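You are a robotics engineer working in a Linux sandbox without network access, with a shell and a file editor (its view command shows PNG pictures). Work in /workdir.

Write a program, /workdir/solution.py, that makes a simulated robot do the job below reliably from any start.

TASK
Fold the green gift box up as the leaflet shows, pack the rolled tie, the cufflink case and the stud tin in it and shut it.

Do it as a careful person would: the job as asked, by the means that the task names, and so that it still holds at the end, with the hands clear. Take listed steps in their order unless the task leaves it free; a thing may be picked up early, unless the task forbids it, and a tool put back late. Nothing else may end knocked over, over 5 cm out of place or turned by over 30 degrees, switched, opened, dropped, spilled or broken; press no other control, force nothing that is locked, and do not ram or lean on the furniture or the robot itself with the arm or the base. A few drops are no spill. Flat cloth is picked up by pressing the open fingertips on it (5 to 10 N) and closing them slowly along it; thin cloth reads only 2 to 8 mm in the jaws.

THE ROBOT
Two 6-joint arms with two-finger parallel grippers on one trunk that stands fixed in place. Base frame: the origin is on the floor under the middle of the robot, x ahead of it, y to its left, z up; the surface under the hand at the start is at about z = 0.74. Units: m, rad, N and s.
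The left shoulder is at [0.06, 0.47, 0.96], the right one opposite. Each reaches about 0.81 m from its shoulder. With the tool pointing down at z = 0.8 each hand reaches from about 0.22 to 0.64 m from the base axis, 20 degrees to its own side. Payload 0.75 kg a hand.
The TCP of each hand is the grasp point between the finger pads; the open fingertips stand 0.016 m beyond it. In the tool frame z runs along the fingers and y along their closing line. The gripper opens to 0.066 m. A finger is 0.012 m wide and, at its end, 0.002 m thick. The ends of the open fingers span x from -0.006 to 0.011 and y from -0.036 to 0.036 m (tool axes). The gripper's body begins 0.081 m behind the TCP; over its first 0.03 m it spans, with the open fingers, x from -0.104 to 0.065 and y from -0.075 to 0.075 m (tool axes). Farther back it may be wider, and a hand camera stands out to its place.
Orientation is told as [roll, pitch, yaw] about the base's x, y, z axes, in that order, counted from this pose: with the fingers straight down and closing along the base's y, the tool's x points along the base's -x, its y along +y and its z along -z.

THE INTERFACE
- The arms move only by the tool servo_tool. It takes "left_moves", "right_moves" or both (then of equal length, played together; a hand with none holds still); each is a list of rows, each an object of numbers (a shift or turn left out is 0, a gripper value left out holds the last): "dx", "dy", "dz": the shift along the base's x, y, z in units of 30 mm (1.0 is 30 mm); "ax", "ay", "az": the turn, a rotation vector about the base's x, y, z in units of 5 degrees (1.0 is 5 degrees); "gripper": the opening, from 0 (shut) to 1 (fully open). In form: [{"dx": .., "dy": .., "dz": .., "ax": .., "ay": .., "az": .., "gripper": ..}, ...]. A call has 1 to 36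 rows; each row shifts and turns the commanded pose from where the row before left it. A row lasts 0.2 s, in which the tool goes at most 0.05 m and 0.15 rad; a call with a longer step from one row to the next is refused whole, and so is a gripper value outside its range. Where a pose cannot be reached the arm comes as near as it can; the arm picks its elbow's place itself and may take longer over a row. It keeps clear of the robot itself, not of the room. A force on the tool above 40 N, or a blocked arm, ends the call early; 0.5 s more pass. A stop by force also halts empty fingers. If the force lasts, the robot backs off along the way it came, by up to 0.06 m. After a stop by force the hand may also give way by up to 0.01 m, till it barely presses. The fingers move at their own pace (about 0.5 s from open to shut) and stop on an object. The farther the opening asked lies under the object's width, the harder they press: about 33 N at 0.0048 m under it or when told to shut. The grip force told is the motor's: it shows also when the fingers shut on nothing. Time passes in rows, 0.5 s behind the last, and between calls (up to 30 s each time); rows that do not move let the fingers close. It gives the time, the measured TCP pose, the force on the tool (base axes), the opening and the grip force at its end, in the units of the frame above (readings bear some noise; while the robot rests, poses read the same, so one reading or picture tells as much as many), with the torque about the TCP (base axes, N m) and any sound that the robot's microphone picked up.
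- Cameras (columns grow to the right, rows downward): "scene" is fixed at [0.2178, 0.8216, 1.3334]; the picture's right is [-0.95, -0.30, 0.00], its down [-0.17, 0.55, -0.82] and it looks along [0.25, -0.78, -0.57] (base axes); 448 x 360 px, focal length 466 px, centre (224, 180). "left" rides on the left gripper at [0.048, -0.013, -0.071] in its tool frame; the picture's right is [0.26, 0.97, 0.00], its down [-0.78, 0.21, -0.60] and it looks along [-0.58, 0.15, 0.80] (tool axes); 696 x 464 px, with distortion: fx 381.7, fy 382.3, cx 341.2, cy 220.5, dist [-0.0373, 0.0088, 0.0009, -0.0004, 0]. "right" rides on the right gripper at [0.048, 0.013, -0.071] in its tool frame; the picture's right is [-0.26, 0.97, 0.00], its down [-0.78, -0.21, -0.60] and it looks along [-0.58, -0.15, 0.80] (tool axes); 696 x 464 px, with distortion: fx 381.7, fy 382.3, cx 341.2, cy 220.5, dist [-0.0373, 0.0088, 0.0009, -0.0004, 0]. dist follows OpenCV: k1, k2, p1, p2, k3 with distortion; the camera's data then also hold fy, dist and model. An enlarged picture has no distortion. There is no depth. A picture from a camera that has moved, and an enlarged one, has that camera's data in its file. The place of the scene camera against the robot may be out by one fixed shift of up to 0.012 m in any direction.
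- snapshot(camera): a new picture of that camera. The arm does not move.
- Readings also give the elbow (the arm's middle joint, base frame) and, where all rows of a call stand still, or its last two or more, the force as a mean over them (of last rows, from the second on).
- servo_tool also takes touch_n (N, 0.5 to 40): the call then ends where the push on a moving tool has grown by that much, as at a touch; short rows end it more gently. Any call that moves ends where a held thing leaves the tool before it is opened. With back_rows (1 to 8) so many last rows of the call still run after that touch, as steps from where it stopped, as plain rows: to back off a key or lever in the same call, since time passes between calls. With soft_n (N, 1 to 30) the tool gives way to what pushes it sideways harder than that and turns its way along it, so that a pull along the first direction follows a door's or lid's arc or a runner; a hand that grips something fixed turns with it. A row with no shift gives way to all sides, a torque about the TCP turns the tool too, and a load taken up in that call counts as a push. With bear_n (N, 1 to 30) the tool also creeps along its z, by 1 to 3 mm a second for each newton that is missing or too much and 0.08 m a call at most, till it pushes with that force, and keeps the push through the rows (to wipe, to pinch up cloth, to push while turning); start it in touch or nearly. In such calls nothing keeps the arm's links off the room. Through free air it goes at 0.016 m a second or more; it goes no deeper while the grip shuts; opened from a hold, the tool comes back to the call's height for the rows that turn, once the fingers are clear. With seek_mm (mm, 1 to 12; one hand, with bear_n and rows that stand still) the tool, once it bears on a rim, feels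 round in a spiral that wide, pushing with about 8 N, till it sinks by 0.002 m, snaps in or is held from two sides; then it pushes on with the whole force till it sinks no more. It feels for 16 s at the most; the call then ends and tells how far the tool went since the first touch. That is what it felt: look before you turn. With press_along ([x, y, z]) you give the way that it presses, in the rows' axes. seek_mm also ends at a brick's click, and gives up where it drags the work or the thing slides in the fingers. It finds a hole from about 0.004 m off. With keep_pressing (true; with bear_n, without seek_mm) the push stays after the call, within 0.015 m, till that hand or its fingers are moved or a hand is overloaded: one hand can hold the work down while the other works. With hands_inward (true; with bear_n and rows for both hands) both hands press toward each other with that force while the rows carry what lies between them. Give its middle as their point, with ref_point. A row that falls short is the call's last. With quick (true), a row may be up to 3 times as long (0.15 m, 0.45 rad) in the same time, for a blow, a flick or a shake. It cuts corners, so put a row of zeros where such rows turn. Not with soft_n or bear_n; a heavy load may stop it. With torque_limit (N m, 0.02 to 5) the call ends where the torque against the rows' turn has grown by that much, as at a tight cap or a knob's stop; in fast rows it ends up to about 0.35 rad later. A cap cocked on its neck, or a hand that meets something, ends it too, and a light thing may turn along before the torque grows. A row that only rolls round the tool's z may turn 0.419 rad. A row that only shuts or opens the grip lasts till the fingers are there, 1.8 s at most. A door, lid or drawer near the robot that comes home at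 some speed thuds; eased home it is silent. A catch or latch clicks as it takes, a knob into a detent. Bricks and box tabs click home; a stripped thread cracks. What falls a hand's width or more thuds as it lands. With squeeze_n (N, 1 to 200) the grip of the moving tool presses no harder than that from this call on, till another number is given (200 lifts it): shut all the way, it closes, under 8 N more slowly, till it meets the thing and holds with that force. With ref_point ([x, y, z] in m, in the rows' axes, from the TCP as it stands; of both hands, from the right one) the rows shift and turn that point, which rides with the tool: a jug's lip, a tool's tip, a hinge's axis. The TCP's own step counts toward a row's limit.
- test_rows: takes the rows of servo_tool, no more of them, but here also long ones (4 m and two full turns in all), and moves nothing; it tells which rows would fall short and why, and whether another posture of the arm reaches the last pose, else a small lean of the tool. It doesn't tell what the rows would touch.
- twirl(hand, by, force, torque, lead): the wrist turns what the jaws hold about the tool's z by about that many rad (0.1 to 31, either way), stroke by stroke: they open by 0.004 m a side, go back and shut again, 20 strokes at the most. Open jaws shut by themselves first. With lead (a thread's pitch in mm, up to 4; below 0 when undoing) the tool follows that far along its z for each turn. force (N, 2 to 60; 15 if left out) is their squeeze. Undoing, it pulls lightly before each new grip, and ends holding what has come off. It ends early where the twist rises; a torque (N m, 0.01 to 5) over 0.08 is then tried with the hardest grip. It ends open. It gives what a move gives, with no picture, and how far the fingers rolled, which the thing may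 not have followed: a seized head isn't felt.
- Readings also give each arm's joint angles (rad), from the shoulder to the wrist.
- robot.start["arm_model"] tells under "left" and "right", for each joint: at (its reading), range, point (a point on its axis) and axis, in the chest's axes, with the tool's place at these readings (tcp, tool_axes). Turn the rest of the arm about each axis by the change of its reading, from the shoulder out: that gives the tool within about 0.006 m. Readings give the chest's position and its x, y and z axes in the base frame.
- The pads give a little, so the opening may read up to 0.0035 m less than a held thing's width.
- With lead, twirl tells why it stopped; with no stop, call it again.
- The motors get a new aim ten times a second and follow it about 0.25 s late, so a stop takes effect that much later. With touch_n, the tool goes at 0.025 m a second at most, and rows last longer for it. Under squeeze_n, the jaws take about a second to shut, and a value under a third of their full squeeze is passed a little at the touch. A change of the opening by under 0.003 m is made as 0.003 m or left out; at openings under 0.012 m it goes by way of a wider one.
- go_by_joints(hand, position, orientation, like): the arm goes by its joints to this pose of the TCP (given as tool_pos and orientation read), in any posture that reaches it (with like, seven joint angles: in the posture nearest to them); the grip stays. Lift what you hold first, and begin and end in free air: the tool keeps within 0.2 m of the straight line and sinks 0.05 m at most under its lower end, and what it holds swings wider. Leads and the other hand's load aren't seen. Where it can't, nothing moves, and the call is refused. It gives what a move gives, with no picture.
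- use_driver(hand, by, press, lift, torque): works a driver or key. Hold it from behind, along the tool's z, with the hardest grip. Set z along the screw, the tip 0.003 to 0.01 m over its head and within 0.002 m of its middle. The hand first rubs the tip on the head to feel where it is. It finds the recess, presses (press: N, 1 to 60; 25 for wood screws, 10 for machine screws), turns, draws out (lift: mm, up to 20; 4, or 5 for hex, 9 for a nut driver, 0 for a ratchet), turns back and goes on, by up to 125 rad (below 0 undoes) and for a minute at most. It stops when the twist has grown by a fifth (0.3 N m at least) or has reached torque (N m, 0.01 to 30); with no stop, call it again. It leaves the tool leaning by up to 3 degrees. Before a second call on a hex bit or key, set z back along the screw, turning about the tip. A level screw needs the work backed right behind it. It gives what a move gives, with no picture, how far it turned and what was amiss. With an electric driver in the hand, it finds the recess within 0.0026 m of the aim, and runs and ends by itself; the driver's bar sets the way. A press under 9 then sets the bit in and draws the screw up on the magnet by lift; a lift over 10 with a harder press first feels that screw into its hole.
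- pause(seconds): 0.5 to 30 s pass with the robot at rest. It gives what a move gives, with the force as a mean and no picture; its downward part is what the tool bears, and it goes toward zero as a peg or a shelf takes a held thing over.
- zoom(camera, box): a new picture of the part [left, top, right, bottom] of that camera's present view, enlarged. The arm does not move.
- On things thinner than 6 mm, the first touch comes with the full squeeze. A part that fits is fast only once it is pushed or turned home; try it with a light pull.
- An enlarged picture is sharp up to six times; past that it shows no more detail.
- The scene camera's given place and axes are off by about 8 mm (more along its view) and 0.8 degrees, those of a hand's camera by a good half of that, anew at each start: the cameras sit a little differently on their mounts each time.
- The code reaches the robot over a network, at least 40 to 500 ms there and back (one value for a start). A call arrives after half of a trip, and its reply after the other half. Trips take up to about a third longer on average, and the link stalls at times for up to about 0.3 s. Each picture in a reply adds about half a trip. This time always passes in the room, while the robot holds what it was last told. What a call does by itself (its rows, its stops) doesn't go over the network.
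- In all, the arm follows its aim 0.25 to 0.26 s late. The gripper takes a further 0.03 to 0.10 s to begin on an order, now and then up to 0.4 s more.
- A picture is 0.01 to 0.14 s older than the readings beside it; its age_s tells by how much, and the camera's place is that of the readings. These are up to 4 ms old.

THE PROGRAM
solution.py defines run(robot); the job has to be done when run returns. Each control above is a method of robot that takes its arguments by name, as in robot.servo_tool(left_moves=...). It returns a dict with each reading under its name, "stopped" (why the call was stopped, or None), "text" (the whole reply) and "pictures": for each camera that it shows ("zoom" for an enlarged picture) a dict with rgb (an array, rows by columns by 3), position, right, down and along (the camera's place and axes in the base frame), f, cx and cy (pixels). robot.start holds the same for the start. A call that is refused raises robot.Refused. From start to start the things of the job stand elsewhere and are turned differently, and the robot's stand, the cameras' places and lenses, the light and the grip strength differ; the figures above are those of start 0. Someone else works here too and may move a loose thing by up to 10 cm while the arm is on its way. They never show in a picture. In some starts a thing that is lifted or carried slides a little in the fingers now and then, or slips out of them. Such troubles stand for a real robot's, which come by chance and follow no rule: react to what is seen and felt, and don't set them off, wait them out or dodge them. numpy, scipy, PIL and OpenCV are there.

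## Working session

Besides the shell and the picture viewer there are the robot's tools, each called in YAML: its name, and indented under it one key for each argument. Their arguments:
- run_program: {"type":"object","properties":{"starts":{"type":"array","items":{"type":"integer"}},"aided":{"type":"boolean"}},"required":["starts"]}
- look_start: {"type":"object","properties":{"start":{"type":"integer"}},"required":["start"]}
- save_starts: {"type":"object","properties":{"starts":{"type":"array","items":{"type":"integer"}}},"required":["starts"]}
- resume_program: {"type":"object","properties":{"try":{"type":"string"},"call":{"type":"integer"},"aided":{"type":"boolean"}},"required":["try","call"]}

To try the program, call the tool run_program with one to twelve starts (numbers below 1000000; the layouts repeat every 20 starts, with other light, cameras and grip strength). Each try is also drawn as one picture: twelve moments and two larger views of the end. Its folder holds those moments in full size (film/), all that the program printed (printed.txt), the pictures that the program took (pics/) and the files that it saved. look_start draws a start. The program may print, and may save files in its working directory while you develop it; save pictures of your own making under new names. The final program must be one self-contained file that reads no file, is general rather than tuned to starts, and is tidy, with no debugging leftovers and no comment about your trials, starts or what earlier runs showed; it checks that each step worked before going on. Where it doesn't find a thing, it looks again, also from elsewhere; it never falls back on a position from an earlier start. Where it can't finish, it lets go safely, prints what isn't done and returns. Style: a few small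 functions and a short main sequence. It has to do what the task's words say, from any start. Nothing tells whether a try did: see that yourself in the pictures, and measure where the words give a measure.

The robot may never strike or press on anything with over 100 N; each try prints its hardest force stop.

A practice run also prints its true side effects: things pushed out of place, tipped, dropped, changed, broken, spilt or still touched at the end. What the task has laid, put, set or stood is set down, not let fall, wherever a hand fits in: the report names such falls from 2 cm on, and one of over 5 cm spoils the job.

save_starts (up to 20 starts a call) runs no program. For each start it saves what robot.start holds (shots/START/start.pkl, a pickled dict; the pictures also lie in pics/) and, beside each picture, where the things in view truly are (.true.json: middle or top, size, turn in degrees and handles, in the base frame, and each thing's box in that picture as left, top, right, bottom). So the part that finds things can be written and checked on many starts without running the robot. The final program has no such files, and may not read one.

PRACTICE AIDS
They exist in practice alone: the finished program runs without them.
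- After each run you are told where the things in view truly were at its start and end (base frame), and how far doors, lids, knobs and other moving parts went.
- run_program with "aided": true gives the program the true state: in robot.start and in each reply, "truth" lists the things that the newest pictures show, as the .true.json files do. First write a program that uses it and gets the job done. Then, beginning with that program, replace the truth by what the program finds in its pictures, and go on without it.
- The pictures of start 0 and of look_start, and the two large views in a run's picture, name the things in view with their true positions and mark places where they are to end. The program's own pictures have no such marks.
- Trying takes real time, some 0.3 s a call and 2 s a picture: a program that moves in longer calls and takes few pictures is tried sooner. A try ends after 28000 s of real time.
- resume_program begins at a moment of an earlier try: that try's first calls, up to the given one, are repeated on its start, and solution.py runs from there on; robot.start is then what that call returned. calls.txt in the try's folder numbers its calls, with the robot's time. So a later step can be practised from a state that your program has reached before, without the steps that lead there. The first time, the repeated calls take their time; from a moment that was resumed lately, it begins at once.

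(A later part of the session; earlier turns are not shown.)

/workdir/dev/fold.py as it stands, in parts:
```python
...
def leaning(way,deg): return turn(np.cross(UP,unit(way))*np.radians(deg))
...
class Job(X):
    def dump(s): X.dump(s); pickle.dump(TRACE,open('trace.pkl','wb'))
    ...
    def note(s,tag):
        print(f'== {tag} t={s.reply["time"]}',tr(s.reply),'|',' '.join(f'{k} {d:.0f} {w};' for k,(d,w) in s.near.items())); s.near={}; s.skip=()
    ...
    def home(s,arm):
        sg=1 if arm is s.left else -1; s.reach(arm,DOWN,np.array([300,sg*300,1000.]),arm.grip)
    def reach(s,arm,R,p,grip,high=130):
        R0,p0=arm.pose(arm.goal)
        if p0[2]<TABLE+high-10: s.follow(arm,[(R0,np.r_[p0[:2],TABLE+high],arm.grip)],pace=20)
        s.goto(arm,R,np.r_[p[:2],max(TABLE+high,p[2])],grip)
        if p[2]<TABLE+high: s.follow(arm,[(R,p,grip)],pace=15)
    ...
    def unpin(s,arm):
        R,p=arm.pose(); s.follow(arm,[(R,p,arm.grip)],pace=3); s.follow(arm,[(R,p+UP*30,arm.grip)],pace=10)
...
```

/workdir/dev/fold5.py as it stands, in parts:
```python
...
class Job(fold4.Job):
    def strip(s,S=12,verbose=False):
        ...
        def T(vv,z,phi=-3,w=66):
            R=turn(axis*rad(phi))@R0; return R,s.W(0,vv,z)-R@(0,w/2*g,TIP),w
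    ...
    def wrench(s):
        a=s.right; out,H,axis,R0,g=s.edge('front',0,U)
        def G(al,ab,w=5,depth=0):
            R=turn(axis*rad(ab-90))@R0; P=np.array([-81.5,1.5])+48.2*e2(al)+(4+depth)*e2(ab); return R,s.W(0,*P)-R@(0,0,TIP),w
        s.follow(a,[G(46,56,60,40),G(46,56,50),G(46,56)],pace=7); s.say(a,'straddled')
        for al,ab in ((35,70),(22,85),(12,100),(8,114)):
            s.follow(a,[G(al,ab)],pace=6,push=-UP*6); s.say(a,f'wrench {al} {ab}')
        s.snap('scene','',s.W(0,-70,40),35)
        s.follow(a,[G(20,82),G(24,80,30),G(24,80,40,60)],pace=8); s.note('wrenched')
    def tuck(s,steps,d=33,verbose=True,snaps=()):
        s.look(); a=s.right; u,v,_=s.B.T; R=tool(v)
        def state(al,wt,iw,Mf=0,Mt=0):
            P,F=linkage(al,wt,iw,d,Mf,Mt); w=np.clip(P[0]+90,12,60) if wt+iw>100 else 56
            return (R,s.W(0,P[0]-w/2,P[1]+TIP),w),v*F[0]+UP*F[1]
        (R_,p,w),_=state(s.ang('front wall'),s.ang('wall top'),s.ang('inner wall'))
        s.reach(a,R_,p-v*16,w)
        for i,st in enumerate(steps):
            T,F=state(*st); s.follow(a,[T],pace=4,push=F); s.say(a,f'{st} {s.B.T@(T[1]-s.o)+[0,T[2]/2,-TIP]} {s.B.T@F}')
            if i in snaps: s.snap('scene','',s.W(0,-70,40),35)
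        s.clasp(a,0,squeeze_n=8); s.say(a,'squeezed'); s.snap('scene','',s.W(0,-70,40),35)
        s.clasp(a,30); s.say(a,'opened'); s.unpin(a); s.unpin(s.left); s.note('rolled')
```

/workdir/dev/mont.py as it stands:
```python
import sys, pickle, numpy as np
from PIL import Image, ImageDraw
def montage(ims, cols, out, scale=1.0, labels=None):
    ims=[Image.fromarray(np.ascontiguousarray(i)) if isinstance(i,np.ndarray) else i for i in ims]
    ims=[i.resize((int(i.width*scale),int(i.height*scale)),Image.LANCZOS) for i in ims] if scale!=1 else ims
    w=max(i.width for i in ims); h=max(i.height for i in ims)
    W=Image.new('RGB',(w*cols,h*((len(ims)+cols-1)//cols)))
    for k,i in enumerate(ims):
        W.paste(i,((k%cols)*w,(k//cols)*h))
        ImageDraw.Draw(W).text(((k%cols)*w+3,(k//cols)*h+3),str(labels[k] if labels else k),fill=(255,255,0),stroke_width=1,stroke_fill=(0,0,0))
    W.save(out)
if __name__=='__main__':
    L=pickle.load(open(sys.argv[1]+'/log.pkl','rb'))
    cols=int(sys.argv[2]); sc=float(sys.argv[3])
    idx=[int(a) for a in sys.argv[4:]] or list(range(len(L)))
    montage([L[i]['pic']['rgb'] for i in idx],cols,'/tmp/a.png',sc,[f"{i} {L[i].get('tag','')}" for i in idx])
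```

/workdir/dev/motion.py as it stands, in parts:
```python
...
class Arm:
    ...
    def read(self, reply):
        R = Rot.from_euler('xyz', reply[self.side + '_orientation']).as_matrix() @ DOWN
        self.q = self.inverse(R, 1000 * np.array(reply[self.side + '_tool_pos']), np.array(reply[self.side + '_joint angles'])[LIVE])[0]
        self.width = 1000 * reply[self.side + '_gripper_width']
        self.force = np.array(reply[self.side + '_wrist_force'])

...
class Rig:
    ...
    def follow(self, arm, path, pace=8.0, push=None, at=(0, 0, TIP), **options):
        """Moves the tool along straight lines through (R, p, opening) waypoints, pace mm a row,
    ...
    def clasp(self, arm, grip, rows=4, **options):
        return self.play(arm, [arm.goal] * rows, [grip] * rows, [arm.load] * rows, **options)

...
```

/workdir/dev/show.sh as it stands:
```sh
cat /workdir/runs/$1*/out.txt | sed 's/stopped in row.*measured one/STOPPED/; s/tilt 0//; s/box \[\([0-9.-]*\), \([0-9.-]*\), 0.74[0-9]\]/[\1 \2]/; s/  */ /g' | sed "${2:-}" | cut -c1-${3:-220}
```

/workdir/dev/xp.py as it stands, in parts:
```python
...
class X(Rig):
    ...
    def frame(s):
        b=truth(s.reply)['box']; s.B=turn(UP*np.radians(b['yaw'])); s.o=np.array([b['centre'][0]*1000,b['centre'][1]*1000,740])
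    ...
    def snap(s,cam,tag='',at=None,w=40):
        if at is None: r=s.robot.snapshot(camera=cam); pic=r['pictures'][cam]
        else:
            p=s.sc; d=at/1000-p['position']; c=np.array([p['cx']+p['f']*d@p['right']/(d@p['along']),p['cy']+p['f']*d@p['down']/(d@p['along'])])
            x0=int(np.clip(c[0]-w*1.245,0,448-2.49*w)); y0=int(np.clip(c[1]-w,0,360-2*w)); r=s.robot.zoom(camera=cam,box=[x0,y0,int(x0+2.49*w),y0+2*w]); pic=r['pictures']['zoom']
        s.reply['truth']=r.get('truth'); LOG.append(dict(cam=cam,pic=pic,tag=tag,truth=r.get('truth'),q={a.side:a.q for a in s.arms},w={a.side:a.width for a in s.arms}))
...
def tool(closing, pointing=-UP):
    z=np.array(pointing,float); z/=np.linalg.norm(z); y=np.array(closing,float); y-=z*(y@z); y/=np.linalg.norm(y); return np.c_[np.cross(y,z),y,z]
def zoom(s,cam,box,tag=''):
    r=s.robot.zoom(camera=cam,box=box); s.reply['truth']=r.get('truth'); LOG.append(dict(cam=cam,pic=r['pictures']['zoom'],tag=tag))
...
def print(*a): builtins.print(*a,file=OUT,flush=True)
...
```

resume_program:
  try: "044_start18"
  call: 311
  aided: true

```text
start 18: the program ran to its end; ended at 870 s after 54 calls; force stops 1, the hardest at 44 N; side effects: none; picture: runs/049_start18/film.png
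truly, at the start (base frame, m): green gift box middle [0.387, 0.006, 0.741], turned -13.0 degrees; rolled tie middle [0.572, -0.323, 0.757], turned 171.0 degrees; green gift box inside top [0.387, 0.007, 0.743], turned -13.0 degrees; cufflink case middle [0.317, -0.36, 0.753], turned 135.0 degrees; stud tin middle [0.565, -0.128, 0.751], turned -126.0 degrees; green gift box left side middle [0.274, 0.033, 0.741], turned to 0.0 degrees (shut 90.0, open 0.0); green gift box left front ear middle [0.25, -0.072, 0.741], turned to -0.0 degrees (shut 90.0, open 0.0); green gift box left back ear middle [0.299, 0.135, 0.741], turned to 0.0 degrees (shut 90.0, open 0.0); green gift box inner wall middle [0.35, -0.15, 0.741], turned to 0.0 degrees (shut 90.0, open 0.0); green gift box front wall middle [0.362, -0.097, 0.741], turned to -0.0 degrees (shut 90.0, open 0.0); green gift box back wall middle [0.411, 0.109, 0.741], turned to -0.0 degrees (shut 90.0, open 0.0); green gift box wall top middle [0.356, -0.124, 0.741], turned to -0.0 degrees (shut 90.0, open 0.0); green gift box right side middle [0.499, -0.021, 0.741], turned to 0.0 degrees (shut 90.0, open 0.0); green gift box left lid wing middle [0.333, 0.234, 0.741], turned to 0.0 degrees (shut 90.0, open 0.0); green gift box right front ear middle [0.474, -0.125, 0.741], turned to -0.0 degrees (shut 90.0, open 0.0); green gift box lid middle [0.434, 0.207, 0.741], turned to 0.0 degrees (shut 90.0, open 0.0)
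truly, at the end (base frame, m): green gift box middle [0.354, -0.011, 0.742], turned -2.0 degrees; rolled tie middle [0.572, -0.323, 0.757], turned 171.0 degrees; green gift box inside top [0.354, -0.01, 0.743], turned -2.0 degrees; cufflink case middle [0.317, -0.36, 0.753], turned 135.0 degrees; stud tin middle [0.565, -0.128, 0.751], turned -126.0 degrees; green gift box lid flap middle [0.364, 0.291, 0.742], turned to 0.6 degrees (shut 90.0, open 0.0); green gift box left lid wing middle [0.256, 0.202, 0.742], turned to 0.2 degrees (shut 90.0, open 0.0); green gift box inner wall middle [0.351, -0.103, 0.801], turned to 31.7 degrees (shut 90.0, open 0.0); green gift box wall top middle [0.35, -0.122, 0.782], turned to 56.6 degrees (shut 90.0, open 0.0); green gift box lid middle [0.361, 0.195, 0.742], turned to -0.4 degrees (shut 90.0, open 0.0); green gift box left front ear middle [0.286, -0.091, 0.769], turned to 81.5 degrees (shut 90.0, open 0.0); green gift box front wall middle [0.351, -0.108, 0.76], turned to 50.6 degrees (shut 90.0, open 0.0); green gift box left back ear middle [0.287, 0.08, 0.768], turned to 67.8 degrees (shut 90.0, open 0.0); green gift box right lid wing middle [0.467, 0.194, 0.742], turned to 0.2 degrees (shut 90.0, open 0.0); green gift box right front ear middle [0.417, -0.096, 0.769], turned to 82.2 degrees (shut 90.0, open 0.0); green gift box back wall middle [0.358, 0.094, 0.742], turned to 0.3 degrees (shut 90.0, open 0.0)
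truly, parts that move: green gift box left side turns from 90 (shut) to 0 (open) degrees: 0 at the start, 0 to 90 on the way, 82.9 at the end; green gift box left front ear turns from 90 (shut) to 0 (open) degrees: -0 at the start, -0 to 131.9 on the way, 81.5 at the end; green gift box left back ear turns from 90 (shut) to 0 (open) degrees: 0 at the start, 0 to 67.8 on the way, 67.8 at the end; green gift box inner wall turns from 90 (shut) to 0 (open) degrees: 0 at the start, -0.1 to 58.4 on the way, 31.7 at the end; green gift box front wall turns from 90 (shut) to 0 (open) degrees: -0 at the start, -0 to 92.9 on the way, 50.6 at the end; green gift box back wall turns from 90 (shut) to 0 (open) degrees: -0 at the start, -0 to 6.8 on the way, 0.3 at the end; green gift box wall top turns from 90 (shut) to 0 (open) degrees: -0 at the start, -0 to 96.6 on the way, 56.6 at the end; green gift box right side turns from 90 (shut) to 0 (open) degrees: 0 at the start, 0 to 90 on the way, 83.7 at the end
```

```bash
cd /workdir; sh dev/show.sh 049 's/LBe=[0-9.]* RBe=[0-9.]*//' 280; python3 dev/mont.py runs/049_start18 4 0.7
```

```text
pushed [ -0.3 -183.7 -0.1] [ 0.5 -117.7 3.3] w 66.1 g 2 F [-12. -27. 19.5] | [0.352 -0.005] -1.0 LS=68.4 RS=81.3 LFe=78.1 RFe=76.8  
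19 [ 1.9 -171.1 36.2] [ 1.8 -105.2 40.6] w 66.0 g 1 F [ -0.8 -12.5 -3.7] | [0.354 -0.004] -1.0 LS=68.4 RS=81.3 LFe=78.1 RFe=76.8  FW=3.5 WT=22.5 IW=14.9 
back [ 1.7 -190.6 22.2] [ 1.6 -125.2 25.8] w 65.5 g 0 F [1.5 0.9 3.4] | [0.354 -0.004] -1.0 LS=68.4 RS=81.3 LFe=78.1 RFe=76.8  WT=6.6 
pushed [ -0.7 -182. 0.1] [ 0.2 -116.1 3.5] w 66.0 g 1 F [ -8.9 -22.1 16.5] | [0.354 -0.004] -1.0 LS=68.4 RS=81.3 LFe=78.1 RFe=76.8  WT=6.7 
45 [ -1. -140.2 74.8] [ -1.8 -74.6 79.9] w 65.8 g 1 F [ 0.9 -2.6 -6.6] | [0.354 -0.004] -1.0 LS=68.4 RS=81.3 LFe=78.1 RFe=76.8  FW=39.4 WT=20.0 IW=9.1 
top [ 1.2 -70.6 89.5] [ 0.9 -7. 106.5] w 65.8 g 1 F [-6.4 -9.4 2.2] | [0.355 -0.004] -1.0 LS=68.4 RS=77.9 LFe=90.2 RFe=88.8  FW=87.0 WT=17.7 IW=7.4 
released [ 2.1 -175.7 73.9] [ 2.3 -120. 108.5] w 65.5 g 0 F [ 8.8 6.9 -5. ] | [0.355 -0.004] -1.0 LS=68.4 RS=77.9 LFe=78.7 RFe=77.3  FW=42.1 WT=9.3 IW=1.4 
straddled [ 0.3 -118.8 37.4] [ 0.3 -109.8 43.5] w 10.8 g 1 F [-2.6 -2.2 3.8] | [0.355 -0.004] -1.0 LS=68.4 RS=77.9 LFe=78.7 RFe=77.3  FW=46.6 WT=9.3 IW=1.4 
wrench 35 70 [ -4. -129.1 26.6] [ -4. -123. 28.7] w 6.5 g 3 F [-5.4 -5.2 4.5] | [0.355 -0.004] -1.0 LS=68.4 RS=77.9 LFe=78.7 RFe=77.3  FW=33.4 WT=19.5 IW=8.7 
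wrench 22 85 [ -3.8 -133.6 19.8] [ -3.8 -127.1 20.3] w 6.5 g 3 F [-6.1 -6.9 6.5] | [0.355 -0.004] -1.0 LS=68.4 RS=77.9 LFe=78.7 RFe=77.3  FW=22.1 WT=41.3 IW=13.5 
wrench 12 100 [ -3.3 -135.6 12.3] [ -3.4 -129.9 11.2] w 5.8 g 2 F [-7.4 -9.8 7.1] | [0.355 -0.004] -1.0 LS=68.4 RS=77.9 LFe=78.7 RFe=77.3  FW=10.2 WT=69.1 IW=13.5 
wrench 8 114 [ -3.2 -135. 8.5] [ -3.3 -130.2 6.3] w 5.3 g 2 F [ -7.4 -11.2 7.8] | [0.355 -0.004] -1.0 LS=68.4 RS=77.9 LFe=78.7 RFe=77.3  FW=3.3 WT=88.9 IW=15.0 
== wrenched t=818.4 [0.355 -0.005] -1.0 LS=68.4 RS=77.9 LFe=78.7 RFe=77.3  FW=17.7 WT=46.6 IW=3.3 | r-card -1 finger/inner; l-card 19 finger/bear+;
(50, 62, 2, 0.08, 0.03) [ -0. -97.9 75.5] [-0. 1. 0.4] [ -1. -151.4 74.7] [ -0.7 -96. 75. ] w 55.4 g 0 F [ -6.6 -10.5 0.1] | [0.355 -0.005] -1.0 LS=68.4 RS=77.9 LFe=78.7 RFe=77.3  FW=49.9 WT=65.6 IW=5.9 
(70, 68, 3, 0.15, 0.08) [ 0. -68.2 73.3] [ 0. 1.9 -1. ] [ -0.7 -122.5 71.6] [ -0.5 -67.1 71.7] w 55.4 g 0 F [ -7.2 -11.9 2.5] | [0.355 -0.005] -1.0 LS=68.5 RS=76.8 LFe=92.6 RFe=84.9  FW=70.9 WT=69.2 IW=6.1 
(84, 75, 4, 0.18, 0.1) [ -0. -49.1 63. ] [ 0. 1.9 -2. ] [ -1.1 -101.7 61.3] [ -1. -46.3 61.9] w 55.4 g 0 F [ -7.6 -10.6 5.1] | [0.355 -0.005] -1.0 LS=74.9 RS=80.3 LFe=120.6 RFe=110.0  FW=88.6 WT=69.5 IW=7.4 
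(87, 85, 6, 0.2, 0.15) [ -0. -44.4 53.2] [ 0. 1.2 -3.7] [ -0.9 -95.6 56.1] [ -0.9 -41.2 56.9] w 54.4 g 0 F [ -8.2 -13. 13.5] | [0.355 -0.005] -1.0 LS=79.8 RS=83.1 LFe=129.7 RFe=116.8  FW=92.9 WT=68.9 IW=11.4 
(89, 93, 12, 0.2, 0.3) [ -0. -43.2 42.9] [ 0. -1.9 -7.3] [ -0.6 -86.7 51.9] [ -0.9 -41.6 52.5] w 45.1 g 0 F [ -8.7 -10.6 24.4] | [0.355 -0.005] -1.0 LS=84.8 RS=85.5 LFe=131.7 RFe=115.9  FW=91.9 WT=70.6 IW=17.4 
STOP [ -0. -88.3 49.7] [ -0.4 -41.4 50.4] w 46.9 g 0 F [-0.7 -0.9 1.2] STOPPED | [0.355 -0.005] -1.0 LS=88.3 RS=87.8 LFe=96.8 RFe=109.4  FW=90.7 WT=75.6 IW=17.6 
(90, 97, 22, 0.2, 0.42) [ 0. -45.2 34.2] [ 0. -6.2 -11.1] [ -0. -88.3 49.7] [ -0.4 -41.4 50.4] w 46.9 g 0 F [-0.7 -0.9 1.2] STOPPED | [0.355 -0.005] -1.0 LS=88.3 RS=87.8 LFe=96.8 RFe=109.4  FW=90.7 WT=75.6 IW=17.6 
(90, 97, 35, 0.2, 0.38) [ 0. -49.2 27.9] [ -0. -5.3 -10.5] [ -2.3 -104.9 9.9] [ -2. -64.4 7.9] w 40.5 g 2 F [-0.1 2.7 4.8] | [0.354 -0.025] -1.0 LS=90.0 RS=90.0 LFe=89.6 RFe=89.6  FW=88.1 WT=96.5 IW=40.6 
STOP [ -2.7 -105.9 5. ] [ -2.7 -70.5 3.4] w 35.4 g 1 F [1.2 2.8 1. ] STOPPED | [0.354 -0.026] -1.0 LS=90.0 RS=90.0 LFe=89.5 RFe=89.5  FW=88.3 WT=96.6 IW=49.2 
(90, 95, 50, 0.2, 0.33) [ 0. -54.6 22.9] [ -0. -4.3 -10.8] [ -2.7 -105.9 5. ] [ -2.7 -70.5 3.4] w 35.4 g 1 F [1.2 2.8 1. ] STOPPED | [0.354 -0.026] -1.0 LS=90.0 RS=90.0 LFe=89.5 RFe=89.5  FW=88.3 WT=96.6 IW=49.2 
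(90, 95, 68, 0.2, 0.28) [ -0. -63.6 18. ] [ 0. -3.8 -14.7] [ -2.5 -105.5 4.4] [ -2.4 -70.9 3.2] w 34.7 g 9 F [ 6. 5.8 17.3] | [0.354 -0.026] -1.0 LS=90.0 RS=90.0 LFe=89.5 RFe=89.5  FW=88.3 WT=96.6 IW=49.3 
squeezed [ -2.6 -105.5 4.3] [ -2.5 -70.8 3.2] w 34.7 g 9 F [ 5.1 6. 16.6] | [0.354 -0.026] -1.0 LS=90.0 RS=90.0 LFe=89.5 RFe=89.5  FW=88.3 WT=96.6 IW=49.3 
opened [ -2.6 -105.4 4.3] [ -2.5 -70.9 3.2] w 34.5 g 10 F [ 4.9 4.4 16.9] | [0.354 -0.026] -1.0 LS=90.0 RS=90.0 LFe=89.5 RFe=89.5  FW=88.3 WT=96.6 IW=49.3 
STOP [-3.4 60.8 35.3] [-3.4 60.8 35.3] w 0.0 g 4 F [ 2. -1.6 0.6] STOPPED | box [0.353, -0.024, 0.756] -2.0 tilt 6 LS=89.8 RS=89.9 LFe=89.5 RFe=89.5  FW=88.4 WT=93.9 IW=58.4 BW=2.2 Lid=2.1 
== rolled t=855.7 box [0.353, -0.024, 0.756] -2.0 tilt 6 LS=89.8 RS=89.9 LFe=89.5 RFe=89.5  FW=88.4 WT=93.9 IW=58.4 BW=2.2 Lid=2.1 | r-card -1 finger/inner; l-card 14 finger/bear-;
```

```bash
cd /workdir
python3 - <<'E'
s=open('dev/fold5.py').read()
s=s.replace("for al,ab in ((35,70),(22,85),(12,100),(8,114)):","for al,ab in ((22,85),(12,104)):").replace("G(20,82),G(24,80,30),G(24,80,40,60)","G(22,70),G(24,66,30),G(24,66,40,60)")
s=s.replace("            T,F=state(*st); s.follow(a,[T],pace=4,push=F); s.say(a,f'{st} {s.B.T@(T[1]-s.o)+[0,T[2]/2,-TIP]} {s.B.T@F}')","            T,F=state(*st); ok=s.follow(a,[T],pace=4,push=F); s.say(a,f'{st} {(s.B.T@(T[1]-s.o)+[0,T[2]/2,-TIP])[1:]} {(s.B.T@F)[1:]}')\n            if not ok: break")
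s=s.replace("s.clasp(a,0,squeeze_n=8); s.say(a,'squeezed')","ok and s.clasp(a,0,squeeze_n=8); s.say(a,'squeezed')").replace("s.clasp(a,30); s.say(a,'opened')","s.clasp(a,50,squeeze_n=30); s.say(a,'opened')")
open('dev/fold5.py','w').write(s)
E
cat > solution.py <<'E'
import sys,os; sys.path.insert(0,'/workdir/dev')
from fold5 import *
def run(robot):
    r=Job(robot); L,R=r.left,r.right
    r.home(L)
    for i in range(3):
        if r.strip(): break
        r.home(L)
    r.wrench()
    press=[(87,62,6,.2,.18),(88,78,8,.2,.27)]
    r.tuck([(50,42,2,.1,.05),(70,46,3,.17,.08),(86,50,4,.2,.1)]+press+[(86,50,4,.2,.1)]+press+[(89,90,12,.2,.3),(90,97,22,.2,.42),(90,97,35,.2,.38),(90,95,50,.2,.33),(90,95,68,.2,.28)],snaps=(2,4,8,12))
    r.home(R); r.home(L); r.snap('scene','',r.W(0,0,0),50)
    r.dump()
E
```

```text
(no output)
```

resume_program:
  try: "044_start18"
  call: 311
  aided: true

```text
start 18: the program ran to its end; ended at 926 s after 77 calls; force stops 1, the hardest at 40 N; side effects: none; picture: runs/050_start18/film.png
truly, at the start (base frame, m): green gift box middle [0.387, 0.006, 0.741], turned -13.0 degrees; rolled tie middle [0.572, -0.323, 0.757], turned 171.0 degrees; green gift box inside top [0.387, 0.007, 0.743], turned -13.0 degrees; cufflink case middle [0.317, -0.36, 0.753], turned 135.0 degrees; stud tin middle [0.565, -0.128, 0.751], turned -126.0 degrees; green gift box left side middle [0.274, 0.033, 0.741], turned to 0.0 degrees (shut 90.0, open 0.0); green gift box left front ear middle [0.25, -0.072, 0.741], turned to -0.0 degrees (shut 90.0, open 0.0); green gift box left back ear middle [0.299, 0.135, 0.741], turned to 0.0 degrees (shut 90.0, open 0.0); green gift box inner wall middle [0.35, -0.15, 0.741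], turned to 0.0 degrees (shut 90.0, open 0.0); green gift box front wall middle [0.362, -0.097, 0.741], turned to -0.0 degrees (shut 90.0, open 0.0); green gift box back wall middle [0.411, 0.109, 0.741], turned to -0.0 degrees (shut 90.0, open 0.0); green gift box wall top middle [0.356, -0.124, 0.741], turned to -0.0 degrees (shut 90.0, open 0.0); green gift box right side middle [0.499, -0.021, 0.741], turned to 0.0 degrees (shut 90.0, open 0.0); green gift box left lid wing middle [0.333, 0.234, 0.741], turned to 0.0 degrees (shut 90.0, open 0.0); green gift box right front ear middle [0.474, -0.125, 0.741], turned to -0.0 degrees (shut 90.0, open 0.0); green gift box lid middle [0.434, 0.207, 0.741], turned to 0.0 degrees (shut 90.0, open 0.0)
truly, at the end (base frame, m): green gift box middle [0.358, -0.009, 0.742], turned 0.0 degrees; rolled tie middle [0.572, -0.323, 0.757], turned 171.0 degrees; green gift box inside top [0.359, -0.008, 0.743], turned 0.0 degrees; cufflink case middle [0.317, -0.36, 0.753], turned 135.0 degrees; stud tin middle [0.565, -0.128, 0.751], turned -126.0 degrees; green gift box lid flap middle [0.361, 0.293, 0.742], turned to -0.1 degrees (shut 90.0, open 0.0); green gift box left lid wing middle [0.255, 0.201, 0.742], turned to 0.2 degrees (shut 90.0, open 0.0); green gift box lid middle [0.36, 0.197, 0.742], turned to 0.0 degrees (shut 90.0, open 0.0); green gift box inner wall middle [0.358, -0.101, 0.799], turned to 36.5 degrees (shut 90.0, open 0.0); green gift box wall top middle [0.358, -0.121, 0.782], turned to 56.2 degrees (shut 90.0, open 0.0); green gift box left front ear middle [0.292, -0.091, 0.769], turned to 81.5 degrees (shut 90.0, open 0.0); green gift box front wall middle [0.358, -0.106, 0.76], turned to 50.4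 degrees (shut 90.0, open 0.0); green gift box left back ear middle [0.29, 0.08, 0.768], turned to 67.6 degrees (shut 90.0, open 0.0); green gift box right lid wing middle [0.466, 0.199, 0.742], turned to 0.2 degrees (shut 90.0, open 0.0); green gift box back wall middle [0.359, 0.096, 0.741], turned to -0.0 degrees (shut 90.0, open 0.0); green gift box right front ear middle [0.423, -0.092, 0.769], turned to 82.1 degrees (shut 90.0, open 0.0)
truly, parts that move: green gift box left side turns from 90 (shut) to 0 (open) degrees: 0 at the start, 0 to 90 on the way, 82.9 at the end; green gift box left front ear turns from 90 (shut) to 0 (open) degrees: -0 at the start, -0 to 111.4 on the way, 81.5 at the end; green gift box left back ear turns from 90 (shut) to 0 (open) degrees: 0 at the start, 0 to 67.6 on the way, 67.6 at the end; green gift box inner wall turns from 90 (shut) to 0 (open) degrees: 0 at the start, 0 to 65.1 on the way, 36.5 at the end; green gift box front wall turns from 90 (shut) to 0 (open) degrees: -0 at the start, -0.1 to 88.7 on the way, 50.4 at the end; green gift box back wall turns from 90 (shut) to 0 (open) degrees: -0 at the start, -0 to 0.1 on the way, -0 at the end; green gift box wall top turns from 90 (shut) to 0 (open) degrees: -0 at the start, -0.1 to 97.4 on the way, 56.2 at the end; green gift box right side turns from 90 (shut) to 0 (open) degrees: 0 at the start, 0 to 90 on the way, 83.7 at the end
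```

```bash
cd /workdir; sh dev/show.sh 050 's/LBe=[0-9.]* RBe=[0-9.]*//' 280 | tail -n +7; python3 dev/mont.py runs/050_start18 4 0.7
```

```text
pushed [ 0.2 -184.3 0. ] [ 1.1 -118.3 3.5] w 66.1 g 0 F [ -8.8 -23.5 19.1] | [0.355 -0.003] -1.0 LS=68.4 RS=81.3 LFe=78.1 RFe=76.8  
19 [ 1.8 -174.2 34.4] [ 2.2 -108.2 37.9] w 66.0 g 1 F [ -3.8 -14.4 -3.3] | [0.356 -0.002] 0.0 LS=68.4 RS=81.3 LFe=78.1 RFe=76.8  FW=4.9 WT=17.6 IW=14.6 
back [ 2.1 -194. 21.1] [ 1.9 -128.6 24.1] w 65.5 g 0 F [2.4 2.7 4.7] | [0.357 -0.002] 0.0 LS=68.4 RS=81.3 LFe=78.1 RFe=76.8  WT=3.3 
pushed [ -0.7 -183.9 -0. ] [ 0.3 -117.8 3. ] w 66.1 g 1 F [ -8.6 -22.6 19.2] | [0.357 -0.003] 0.0 LS=68.4 RS=81.3 LFe=78.1 RFe=76.8  WT=3.3 
45 [ -0.5 -141.2 74.1] [ -1.4 -75.4 79. ] w 66.0 g 1 F [ 0.4 -3.3 -6.9] | [0.358 -0.003] 0.0 LS=68.4 RS=81.3 LFe=78.1 RFe=76.8  FW=33.1 WT=29.7 IW=10.3 
top [ 1.6 -70.4 89.4] [ 1.2 -6.9 106.6] w 65.8 g 0 F [-5.6 -9.5 2.6] | [0.358 -0.003] 0.0 LS=68.4 RS=77.8 LFe=89.0 RFe=88.2  FW=84.7 WT=25.0 IW=7.6 
released [ 0.9 -173.9 72.9] [ 1.5 -118.3 107.6] w 65.5 g 0 F [ 8.4 6.1 -4.9] | [0.358 -0.003] 0.0 LS=68.4 RS=77.8 LFe=78.7 RFe=77.3  FW=41.0 WT=13.8 IW=1.4 
straddled [ 0.6 -117.8 38.8] [ 0.6 -113.6 41.7] w 5.1 g 0 F [-1.3 -0.7 3.9] | [0.358 -0.003] 0.0 LS=68.4 RS=77.8 LFe=78.7 RFe=77.3  FW=48.2 WT=13.8 IW=1.4 
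wrench 22 85 [ -2.1 -133.4 20.8] [ -2.1 -126.9 21.3] w 6.5 g 3 F [-6.7 -7.3 5.7] | [0.358 -0.004] 0.0 LS=68.4 RS=77.8 LFe=78.7 RFe=77.3  FW=23.6 WT=40.2 IW=13.0 
wrench 12 104 [ -1.7 -135.2 13.6] [ -1.7 -129.7 12.1] w 5.7 g 2 F [-6.6 -9. 7.9] | [0.358 -0.004] 0.0 LS=68.4 RS=77.8 LFe=78.7 RFe=77.3  FW=10.9 WT=73.0 IW=13.1 
== wrenched t=863.4 [0.359 -0.004] 0.0 LS=68.4 RS=77.8 LFe=78.7 RFe=77.3  FW=21.9 WT=37.4 IW=1.2 | r-card -1 finger/inner; l-card 19 finger/bear+;
(50, 42, 2, 0.1, 0.05) [-111.4 78.2] [1.3 0.1] [ -0.3 -164.2 77.5] [ -0.3 -108.3 77.8] w 55.9 g 0 F [-7.5 -8.4 1.3] | [0.359 -0.004] 0.0 LS=68.4 RS=77.8 LFe=78.7 RFe=77.3  FW=48.4 WT=53.3 IW=4.5 
(70, 46, 3, 0.17, 0.08) [-80.3 82.5] [ 2.1 -0.3] [ 0.2 -133. 80.7] [ 0.4 -77.1 81.3] w 55.9 g 0 F [ -7.4 -11.6 1.6] | [0.359 -0.004] 0.0 LS=68.4 RS=76.8 LFe=81.1 RFe=83.8  FW=70.0 WT=53.4 IW=4.5 
(86, 50, 4, 0.2, 0.1) [-55.7 76.7] [ 2.2 -1.4] [ 0.1 -109.7 73.8] [ 0.3 -53.9 74.2] w 55.8 g 0 F [ -7.7 -11.7 2.2] | [0.359 -0.004] 0.0 LS=70.0 RS=77.3 LFe=104.3 RFe=97.7  FW=86.4 WT=55.4 IW=4.8 
(87, 62, 6, 0.2, 0.18) [-48.9 68.4] [ 0.7 -4.8] [ 0.6 -103.6 64.4] [ 0.5 -47.3 64.4] w 56.3 g 0 F [-5.6 -9.3 6.1] | [0.359 -0.004] 0.0 LS=77.0 RS=81.2 LFe=111.4 RFe=102.6  FW=87.8 WT=66.3 IW=8.3 
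(88, 78, 8, 0.2, 0.27) [-43.9 56.3] [-1.2 -7.1] [ 0.4 -101.3 49.2] [ 0.5 -44.8 48.8] w 56.5 g 0 F [-6.6 -8.3 7.4] | [0.359 -0.004] 0.0 LS=89.7 RS=88.9 LFe=110.1 RFe=100.5  FW=87.8 WT=85.4 IW=11.5 
(86, 50, 4, 0.2, 0.1) [-55.7 76.7] [ 2.2 -1.4] [ -0.2 -111. 69.8] [ -0.2 -55.1 69.6] w 55.9 g 0 F [ 8.4 9.9 -4.1] | [0.359 -0.004] 0.0 LS=84.1 RS=85.1 LFe=88.1 RFe=88.3  FW=80.8 WT=67.9 IW=5.4 
(87, 62, 6, 0.2, 0.18) [-48.9 68.4] [ 0.7 -4.8] [ 0.2 -104.4 61.6] [ 0.1 -48.3 61.6] w 56.1 g 0 F [-7.8 -9. 4.9] | [0.359 -0.004] 0.0 LS=85.3 RS=85.3 LFe=90.0 RFe=90.0  FW=84.2 WT=74.6 IW=7.7 
(88, 78, 8, 0.2, 0.27) [-43.9 56.3] [-1.2 -7.1] [ 0.2 -102.5 46.8] [ 0.1 -46.3 46.1] w 56.3 g 0 F [-6.8 -7.8 6.2] | [0.359 -0.004] 0.0 LS=89.5 RS=89.5 LFe=90.0 RFe=89.9  FW=84.8 WT=92.4 IW=10.5 
(89, 90, 12, 0.2, 0.3) [-42.9 45. ] [-1.9 -7.4] [ 1.1 -92.5 36.7] [ 0.9 -46.5 36.4] w 46.0 g 0 F [-4.7 -5.1 7. ] | [0.359 -0.004] 0.0 LS=89.9 RS=89.9 LFe=89.3 RFe=89.3  FW=85.4 WT=89.7 IW=28.3 
(90, 97, 22, 0.2, 0.42) [-45.2 34.2] [ -6.2 -11.1] [ -0.5 -102.4 17. ] [ -0.2 -58.2 15.4] w 44.2 g 1 F [2.7 5. 6.3] | [0.359 -0.004] 0.0 LS=90.0 RS=90.0 LFe=89.5 RFe=89.5  FW=88.6 WT=97.3 IW=55.7 
(90, 97, 35, 0.2, 0.38) [-49.2 27.9] [ -5.3 -10.5] [ -0.4 -101.2 12.3] [ -0.5 -60.3 11. ] w 40.9 g 1 F [2.8 5. 6.5] | [0.359 -0.004] 0.0 LS=90.0 RS=90.0 LFe=89.5 RFe=89.5  FW=88.7 WT=97.4 IW=61.3 
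(90, 95, 50, 0.2, 0.33) [-54.6 22.9] [ -4.3 -10.8] [ -0.5 -97.3 10.5] [ -0.7 -60.3 9.7] w 37.0 g 3 F [4.6 9.4 7.8] | [0.359 -0.004] 0.0 LS=90.0 RS=90.0 LFe=89.5 RFe=89.5  FW=88.7 WT=97.1 IW=61.6 
(90, 95, 68, 0.2, 0.28) [-63.6 18. ] [ -3.8 -14.7] [ -0.9 -89.8 8. ] [ -1. -60.4 8.1] w 29.4 g 5 F [ 9.4 19.3 13.1] | [0.359 -0.005] 0.0 LS=90.0 RS=90.0 LFe=89.5 RFe=89.5  FW=88.7 WT=96.9 IW=62.1 
squeezed [ -1.5 -87.3 7.6] [ -1.5 -61.8 7.8] w 25.5 g 7 F [ 8.7 20.6 13.8] | [0.359 -0.006] 0.0 LS=89.9 RS=89.9 LFe=89.5 RFe=89.5  FW=88.7 WT=94.8 IW=65.0 
opened [ -2.2 -109.7 3.9] [ -2.4 -59.2 2.8] w 50.5 g 0 F [ 0.8 4.9 16.5] | [0.359 -0.006] 0.0 LS=89.8 RS=89.8 LFe=89.5 RFe=89.5  FW=88.6 WT=94.3 IW=63.3 
== rolled t=911.4 [0.359 -0.007] 0.0 LS=89.4 RS=89.4 LFe=89.4 RFe=89.4  FW=86.4 WT=84.2 IW=50.6 | l-card 13 finger/bear-; r-card 8 finger/top;
```

```bash
cd /workdir; tail -22 runs/050_start18/calls.txt | tr '\n' ';'; cat > solution.py <<'E'
import sys,os; sys.path.insert(0,'/workdir/dev')
from fold5 import *
def run(robot):
    r=Job(robot); L,R=r.left,r.right; v=r.B[:,1]; R.grip=R.width; L.grip=0
    r.say(R,'start')
    r.follow(R,[(tool(v),r.W(0,-75,14+TIP),R.width)],pace=4); r.say(R,'placed')
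    for f in (10,14,18,24,32):
        R.grip=0; r.follow(R,[(tool(v),r.W(0,-78,14+TIP),0)],pace=0.5,squeeze_n=f); r.clasp(R,0); r.say(R,f'squeezed {f}'); print([l for l in r.reply['text'].split('\n') if 'lick' in l or 'ound' in l], [k for k in r.reply if 'sound' in k])
        if R.width<11: break
    r.snap('scene','',r.W(0,-70,40),35)
    r.clasp(R,50); r.say(R,'opened'); r.unpin(R); r.unpin(L)
    r.home(R); r.home(L); r.note('end'); r.snap('scene','',r.W(0,0,0),50)
    r.dump()
E
```

```text
367 883.5 s servo_tool;368 884.9 s servo_tool;369 886.7 s servo_tool;370 888.9 s servo_tool;371 889.1 s zoom;372 891.2 s servo_tool;373 892.5 s servo_tool;374 893.7 s servo_tool;375 894.9 s servo_tool;376 895.2 s zoom;377 902.3 s servo_tool;378 902.6 s zoom;379 904.5 s servo_tool;380 906.5 s servo_tool;381 908.2 s servo_tool;382 910.0 s servo_tool;383 911.4 s servo_tool;384 913.4 s servo_tool;385 916.6 s servo_tool;386 918.5 s servo_tool;387 925.1 s servo_tool;388 925.5 s zoom;
```

resume_program:
  try: "050_start18"
  call: 373
  aided: true

```text
start 18: the program ran to its end; ended at 929 s after 18 calls; force stops 1, the hardest at 40 N; side effects: none; picture: runs/051_start18/film.png
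truly, at the start (base frame, m): green gift box middle [0.387, 0.006, 0.741], turned -13.0 degrees; rolled tie middle [0.572, -0.323, 0.757], turned 171.0 degrees; green gift box inside top [0.387, 0.007, 0.743], turned -13.0 degrees; cufflink case middle [0.317, -0.36, 0.753], turned 135.0 degrees; stud tin middle [0.565, -0.128, 0.751], turned -126.0 degrees; green gift box left side middle [0.274, 0.033, 0.741], turned to 0.0 degrees (shut 90.0, open 0.0); green gift box left front ear middle [0.25, -0.072, 0.741], turned to -0.0 degrees (shut 90.0, open 0.0); green gift box left back ear middle [0.299, 0.135, 0.741], turned to 0.0 degrees (shut 90.0, open 0.0); green gift box inner wall middle [0.35, -0.15, 0.741], turned to 0.0 degrees (shut 90.0, open 0.0); green gift box front wall middle [0.362, -0.097, 0.741], turned to -0.0 degrees (shut 90.0, open 0.0); green gift box back wall middle [0.411, 0.109, 0.741], turned to -0.0 degrees (shut 90.0, open 0.0); green gift box wall top middle [0.356, -0.124, 0.741], turned to -0.0 degrees (shut 90.0, open 0.0); green gift box right side middle [0.499, -0.021, 0.741], turned to 0.0 degrees (shut 90.0, open 0.0); green gift box left lid wing middle [0.333, 0.234, 0.741], turned to 0.0 degrees (shut 90.0, open 0.0); green gift box right front ear middle [0.474, -0.125, 0.741], turned to -0.0 degrees (shut 90.0, open 0.0); green gift box lid middle [0.434, 0.207, 0.741], turned to 0.0 degrees (shut 90.0, open 0.0)
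truly, at the end (base frame, m): green gift box middle [0.355, 0.001, 0.741], turned 1.0 degrees; rolled tie middle [0.572, -0.323, 0.757], turned 171.0 degrees; green gift box inside top [0.355, 0.003, 0.743], turned 1.0 degrees; cufflink case middle [0.317, -0.36, 0.753], turned 135.0 degrees; stud tin middle [0.565, -0.128, 0.751], turned -126.0 degrees; green gift box lid flap middle [0.348, 0.303, 0.742], turned to -0.1 degrees (shut 90.0, open 0.0); green gift box lid middle [0.351, 0.207, 0.742], turned to 0.0 degrees (shut 90.0, open 0.0); green gift box left lid wing middle [0.245, 0.208, 0.742], turned to 0.2 degrees (shut 90.0, open 0.0); green gift box wall top middle [0.357, -0.078, 0.791], turned to 69.9 degrees (shut 90.0, open 0.0); green gift box right lid wing middle [0.456, 0.213, 0.742], turned to 0.2 degrees (shut 90.0, open 0.0); green gift box left back ear middle [0.286, 0.088, 0.766], turned to 67.6 degrees (shut 90.0, open 0.0); green gift box left front ear middle [0.294, -0.079, 0.766], turned to 89.6 degrees (shut 90.0, open 0.0); green gift box back wall middle [0.353, 0.107, 0.741], turned to -0.0 degrees (shut 90.0, open 0.0); green gift box front wall middle [0.357, -0.081, 0.766], turned to 89.7 degrees (shut 90.0, open 0.0); green gift box inner wall middle [0.357, -0.074, 0.768], turned to 107.9 degrees (shut 90.0, open 0.0); green gift box right back ear middle [0.419, 0.087, 0.766], turned to 75.9 degrees (shut 90.0, open 0.0)
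truly, parts that move: green gift box left side turns from 90 (shut) to 0 (open) degrees: 0 at the start, 0 to 90 on the way, 89.2 at the end; green gift box left front ear turns from 90 (shut) to 0 (open) degrees: -0 at the start, -0 to 111.4 on the way, 89.6 at the end; green gift box left back ear turns from 90 (shut) to 0 (open) degrees: 0 at the start, 0 to 67.6 on the way, 67.6 at the end; green gift box inner wall turns from 90 (shut) to 0 (open) degrees: 0 at the start, 0 to 109 on the way, 107.9 at the end; green gift box front wall turns from 90 (shut) to 0 (open) degrees: -0 at the start, -0.1 to 89.9 on the way, 89.7 at the end; green gift box back wall turns from 90 (shut) to 0 (open) degrees: -0 at the start, -0 to 1.2 on the way, -0 at the end; green gift box wall top turns from 90 (shut) to 0 (open) degrees: -0 at the start, -0.1 to 97.4 on the way, 69.9 at the end; green gift box right side turns from 90 (shut) to 0 (open) degrees: 0 at the start, 0 to 90 on the way, 89.4 at the end
```

```bash
cd /workdir; sh dev/show.sh 051 's/LBe=[0-9.]* RBe=[0-9.]*//' 280 ; python3 dev/mont.py runs/051_start18 2 1; tail -1 runs/051_start18/calls.txt
```

```text
start [ -0.7 -101.4 12.6] [ -0.7 -60.6 11.2] w 40.9 g 2 F [2.2 5.4 6.6] | [0.359 -0.004] 0.0 LS=90.0 RS=90.0 LFe=89.5 RFe=89.5  FW=88.7 WT=97.4 IW=61.3 
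placed [ -2.8 -99.8 5.3] [ -2.7 -58.9 4.9] w 40.9 g 1 F [ 7.3 9.4 -1.8] | [0.359 -0.004] 0.0 LS=90.0 RS=90.0 LFe=89.5 RFe=89.5  FW=88.7 WT=96.8 IW=62.0 
squeezed 10 [ -7. -88.9 5.3] [ -6.9 -66.8 5.2] w 22.1 g 8 F [ 3.1 13.4 -0.7] | [0.356 -0.008] -1.0 LS=89.8 RS=89.9 LFe=89.5 RFe=89.5  FW=88.6 WT=85.8 IW=78.1 
[] []
squeezed 14 [ -2.5 -88. 8.4] [ -2.8 -73.5 8. ] w 14.5 g 11 F [-4.3 1.4 -3.2] | [0.359 -0.008] 0.0 tilt 1 LS=89.7 RS=89.8 LFe=89.6 RFe=89.6  FW=89.2 WT=71.9 IW=101.0 BW=1.2 
[] []
squeezed 18 [ 1.6 -86.8 8.6] [ 1.5 -78.3 8.4] w 8.5 g 18 F [-7.6 -8.7 -1.6] | [0.362 -0.007] 1.0 tilt 1 LS=89.4 RS=89.6 LFe=89.6 RFe=89.6  FW=89.9 WT=71.2 IW=109.0 BW=1.2 
[] []
opened [ 4.4 -104.2 9. ] [ 4.6 -54.6 8.8] w 49.6 g 0 F [ 2.4 3. -2.6] | [0.362 -0.007] 1.0 LS=89.3 RS=89.5 LFe=89.6 RFe=89.6  FW=89.8 WT=69.7 IW=108.4 
== end t=928.2 [0.355 0.001] 1.0 LFe=89.6  FW=89.7 WT=69.9 IW=107.9 | r-card 3 finger/top; l-card 11 finger/bear-;
391 928.5 s zoom
```

```bash
cd /workdir
cat > solution.py <<'E'
import sys,os; sys.path.insert(0,'/workdir/dev')
from fold5 import *
def run(robot):
    r=Job(robot); L,R=r.left,r.right; u,v,_=r.B.T; R.grip=R.width; L.grip=0
    Q=tool(-u); P=lambda z:(Q,r.W(0,-77.5,z+TIP),0)
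    r.reach(R,*P(62))
    for f in (6,11,16,20):
        r.follow(R,[P(51)],pace=2,push=-UP*f); r.say(R,f'press {f}'); print(r.reply['text'].split('\n')[0][:200], [k for k in r.reply if not k.startswith(('left','right','chest'))])
    r.unpin(R); r.say(R,'off')
    r.home(R); r.note('end'); r.snap('scene','',r.W(0,0,0),50)
    r.dump()
E
```

```text
(no output)
```

resume_program:
  try: "051_start18"
  call: 391
  aided: true

```text
start 18: the program ran to its end; ended at 950 s after 11 calls; force stops 0; side effects: none; picture: runs/052_start18/film.png
truly, at the start (base frame, m): green gift box middle [0.387, 0.006, 0.741], turned -13.0 degrees; rolled tie middle [0.572, -0.323, 0.757], turned 171.0 degrees; green gift box inside top [0.387, 0.007, 0.743], turned -13.0 degrees; cufflink case middle [0.317, -0.36, 0.753], turned 135.0 degrees; stud tin middle [0.565, -0.128, 0.751], turned -126.0 degrees; green gift box left side middle [0.274, 0.033, 0.741], turned to 0.0 degrees (shut 90.0, open 0.0); green gift box left front ear middle [0.25, -0.072, 0.741], turned to -0.0 degrees (shut 90.0, open 0.0); green gift box left back ear middle [0.299, 0.135, 0.741], turned to 0.0 degrees (shut 90.0, open 0.0); green gift box inner wall middle [0.35, -0.15, 0.741], turned to 0.0 degrees (shut 90.0, open 0.0); green gift box front wall middle [0.362, -0.097, 0.741], turned to -0.0 degrees (shut 90.0, open 0.0); green gift box back wall middle [0.411, 0.109, 0.741], turned to -0.0 degrees (shut 90.0, open 0.0); green gift box wall top middle [0.356, -0.124, 0.741], turned to -0.0 degrees (shut 90.0, open 0.0); green gift box right side middle [0.499, -0.021, 0.741], turned to 0.0 degrees (shut 90.0, open 0.0); green gift box left lid wing middle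 [0.333, 0.234, 0.741], turned to 0.0 degrees (shut 90.0, open 0.0); green gift box right front ear middle [0.474, -0.125, 0.741], turned to -0.0 degrees (shut 90.0, open 0.0); green gift box lid middle [0.434, 0.207, 0.741], turned to 0.0 degrees (shut 90.0, open 0.0)
truly, at the end (base frame, m): green gift box middle [0.355, 0.003, 0.742], turned 1.0 degrees; rolled tie middle [0.572, -0.323, 0.757], turned 171.0 degrees; green gift box inside top [0.355, 0.004, 0.743], turned 1.0 degrees; cufflink case middle [0.317, -0.36, 0.753], turned 135.0 degrees; stud tin middle [0.565, -0.128, 0.751], turned -126.0 degrees; green gift box lid flap middle [0.349, 0.305, 0.742], turned to -0.1 degrees (shut 90.0, open 0.0); green gift box left lid wing middle [0.246, 0.21, 0.742], turned to 0.2 degrees (shut 90.0, open 0.0); green gift box lid middle [0.351, 0.209, 0.742], turned to 0.0 degrees (shut 90.0, open 0.0); green gift box wall top middle [0.357, -0.076, 0.791], turned to 70.1 degrees (shut 90.0, open 0.0); green gift box left back ear middle [0.286, 0.09, 0.766], turned to 67.6 degrees (shut 90.0, open 0.0); green gift box right lid wing middle [0.457, 0.214, 0.742], turned to 0.2 degrees (shut 90.0, open 0.0); green gift box back wall middle [0.353, 0.108, 0.741], turned to -0.0 degrees (shut 90.0, open 0.0); green gift box front wall middle [0.357, -0.079, 0.766], turned to 89.7 degrees (shut 90.0, open 0.0); green gift box inner wall middle [0.357, -0.072, 0.768], turned to 107.4 degrees (shut 90.0, open 0.0); green gift box right back ear middle [0.42, 0.089, 0.766], turned to 75.9 degrees (shut 90.0, open 0.0); green gift box left side middle [0.263, 0.001, 0.766], turned to 88.3 degrees (shut 90.0, open 0.0)
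truly, parts that move: green gift box left side turns from 90 (shut) to 0 (open) degrees: 0 at the start, 0 to 90 on the way, 88.3 at the end; green gift box left front ear turns from 90 (shut) to 0 (open) degrees: -0 at the start, -0 to -0 on the way, -0 at the end; green gift box left back ear turns from 90 (shut) to 0 (open) degrees: 0 at the start, 0 to 67.6 on the way, 67.6 at the end; green gift box inner wall turns from 90 (shut) to 0 (open) degrees: 0 at the start, 0 to 109 on the way, 107.4 at the end; green gift box front wall turns from 90 (shut) to 0 (open) degrees: -0 at the start, -0 to 90.5 on the way, 89.7 at the end; green gift box back wall turns from 90 (shut) to 0 (open) degrees: -0 at the start, -0 to 1.2 on the way, -0 at the end; green gift box wall top turns from 90 (shut) to 0 (open) degrees: -0 at the start, -0 to 97.4 on the way, 70.1 at the end; green gift box right side turns from 90 (shut) to 0 (open) degrees: 0 at the start, 0 to 90 on the way, 88.3 at the end
```

```bash
cd /workdir; sh dev/show.sh 052 's/LBe=[0-9.]* RBe=[0-9.]*//' 280 ; python3 dev/mont.py runs/052_start18 1 1.5; tail -1 runs/052_start18/calls.txt
```

```text
press 6 [ -4.6 -76.5 53.1] [ -4.6 -76.5 53.1] w 0.0 g 6 F [ 1.1 -0. 21. ] | [0.355 0.001] 1.0 LS=88.3 RS=88.3  FW=90.5 WT=69.3 IW=108.5 
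time: 937.0 ['stopped', 'text', 'time', 'stops so far', 'truth', 'pictures']
press 11 [ -4.6 -76.6 53.1] [ -4.6 -76.6 53.1] w 0.0 g 6 F [ 0.3 -1.3 26.6] | [0.355 0.001] 1.0 LS=88.3 RS=88.3  FW=90.5 WT=69.3 IW=108.4 
time: 938.2 ['stopped', 'text', 'time', 'stops so far', 'truth', 'pictures']
press 16 [ -4.5 -76.6 53. ] [ -4.5 -76.6 53. ] w 0.0 g 5 F [ 4.1 3. 32.6] | [0.355 0.001] 1.0 LS=88.3 RS=88.3  FW=90.5 WT=69.4 IW=108.2 
time: 939.4 ['stopped', 'text', 'time', 'stops so far', 'truth', 'pictures']
press 20 [ -4.5 -76.6 53. ] [ -4.5 -76.6 53. ] w 0.0 g 5 F [-0.9 -2.6 33.5] | [0.355 0.001] 1.0 LS=88.3 RS=88.3  FW=90.5 WT=69.5 IW=108.1 
time: 940.4 ['stopped', 'text', 'time', 'stops so far', 'truth', 'pictures']
off [ -5.7 -80.2 76.6] [ -5.7 -80.2 76.6] w 0.0 g 5 F [-0.4 -1.1 -6.8] | [0.355 0.003] 1.0 LS=88.3 RS=88.3  FW=89.7 WT=70.1 IW=107.4 
== end t=949.5 [0.355 0.003] 1.0 LS=88.3  FW=89.7 WT=70.1 IW=107.4 | 
402 949.8 s zoom
```

```bash
cd /workdir; cat > solution.py <<'E'
import sys,os; sys.path.insert(0,'/workdir/dev')
from fold5 import *
def run(robot):
    r=Job(robot); L,R=r.left,r.right; u,v,_=r.B.T; R.grip=R.width; L.grip=0
    Q=leaning(v,15)@tool(u); r.reach(L,Q,r.W(35,-5,50),66); r.zoom('left',[190,120,490,320]); r.reach(L,Q,r.W(0,100,150),66); r.home(L)
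    Q=tool(v); P=lambda z,w:(Q,r.W(0,-78,z+TIP),w)
    r.reach(R,*P(12,30))
    def sounds(): return [l for l in r.reply['text'].split('\n') if 'lick' in l or 'ound' in l]
    for f in (18,30,12,8,5,3):
        r.clasp(R,0,squeeze_n=f); r.say(R,f'squeeze {f} {sounds()}')
    r.follow(R,[P(8,0)],pace=2,push=-UP*12); r.say(R,f'down {sounds()}')
    r.clasp(R,30); r.say(R,'open'); r.unpin(R); r.home(R); r.frame()
    Q=leaning(v,15)@tool(u); r.reach(L,Q,r.W(35,-5,50),66); r.zoom('left',[190,120,490,320]); r.reach(L,Q,r.W(0,100,150),66); r.home(L)
    r.note('end')
    r.dump()
E
```

```text
(no output)
```

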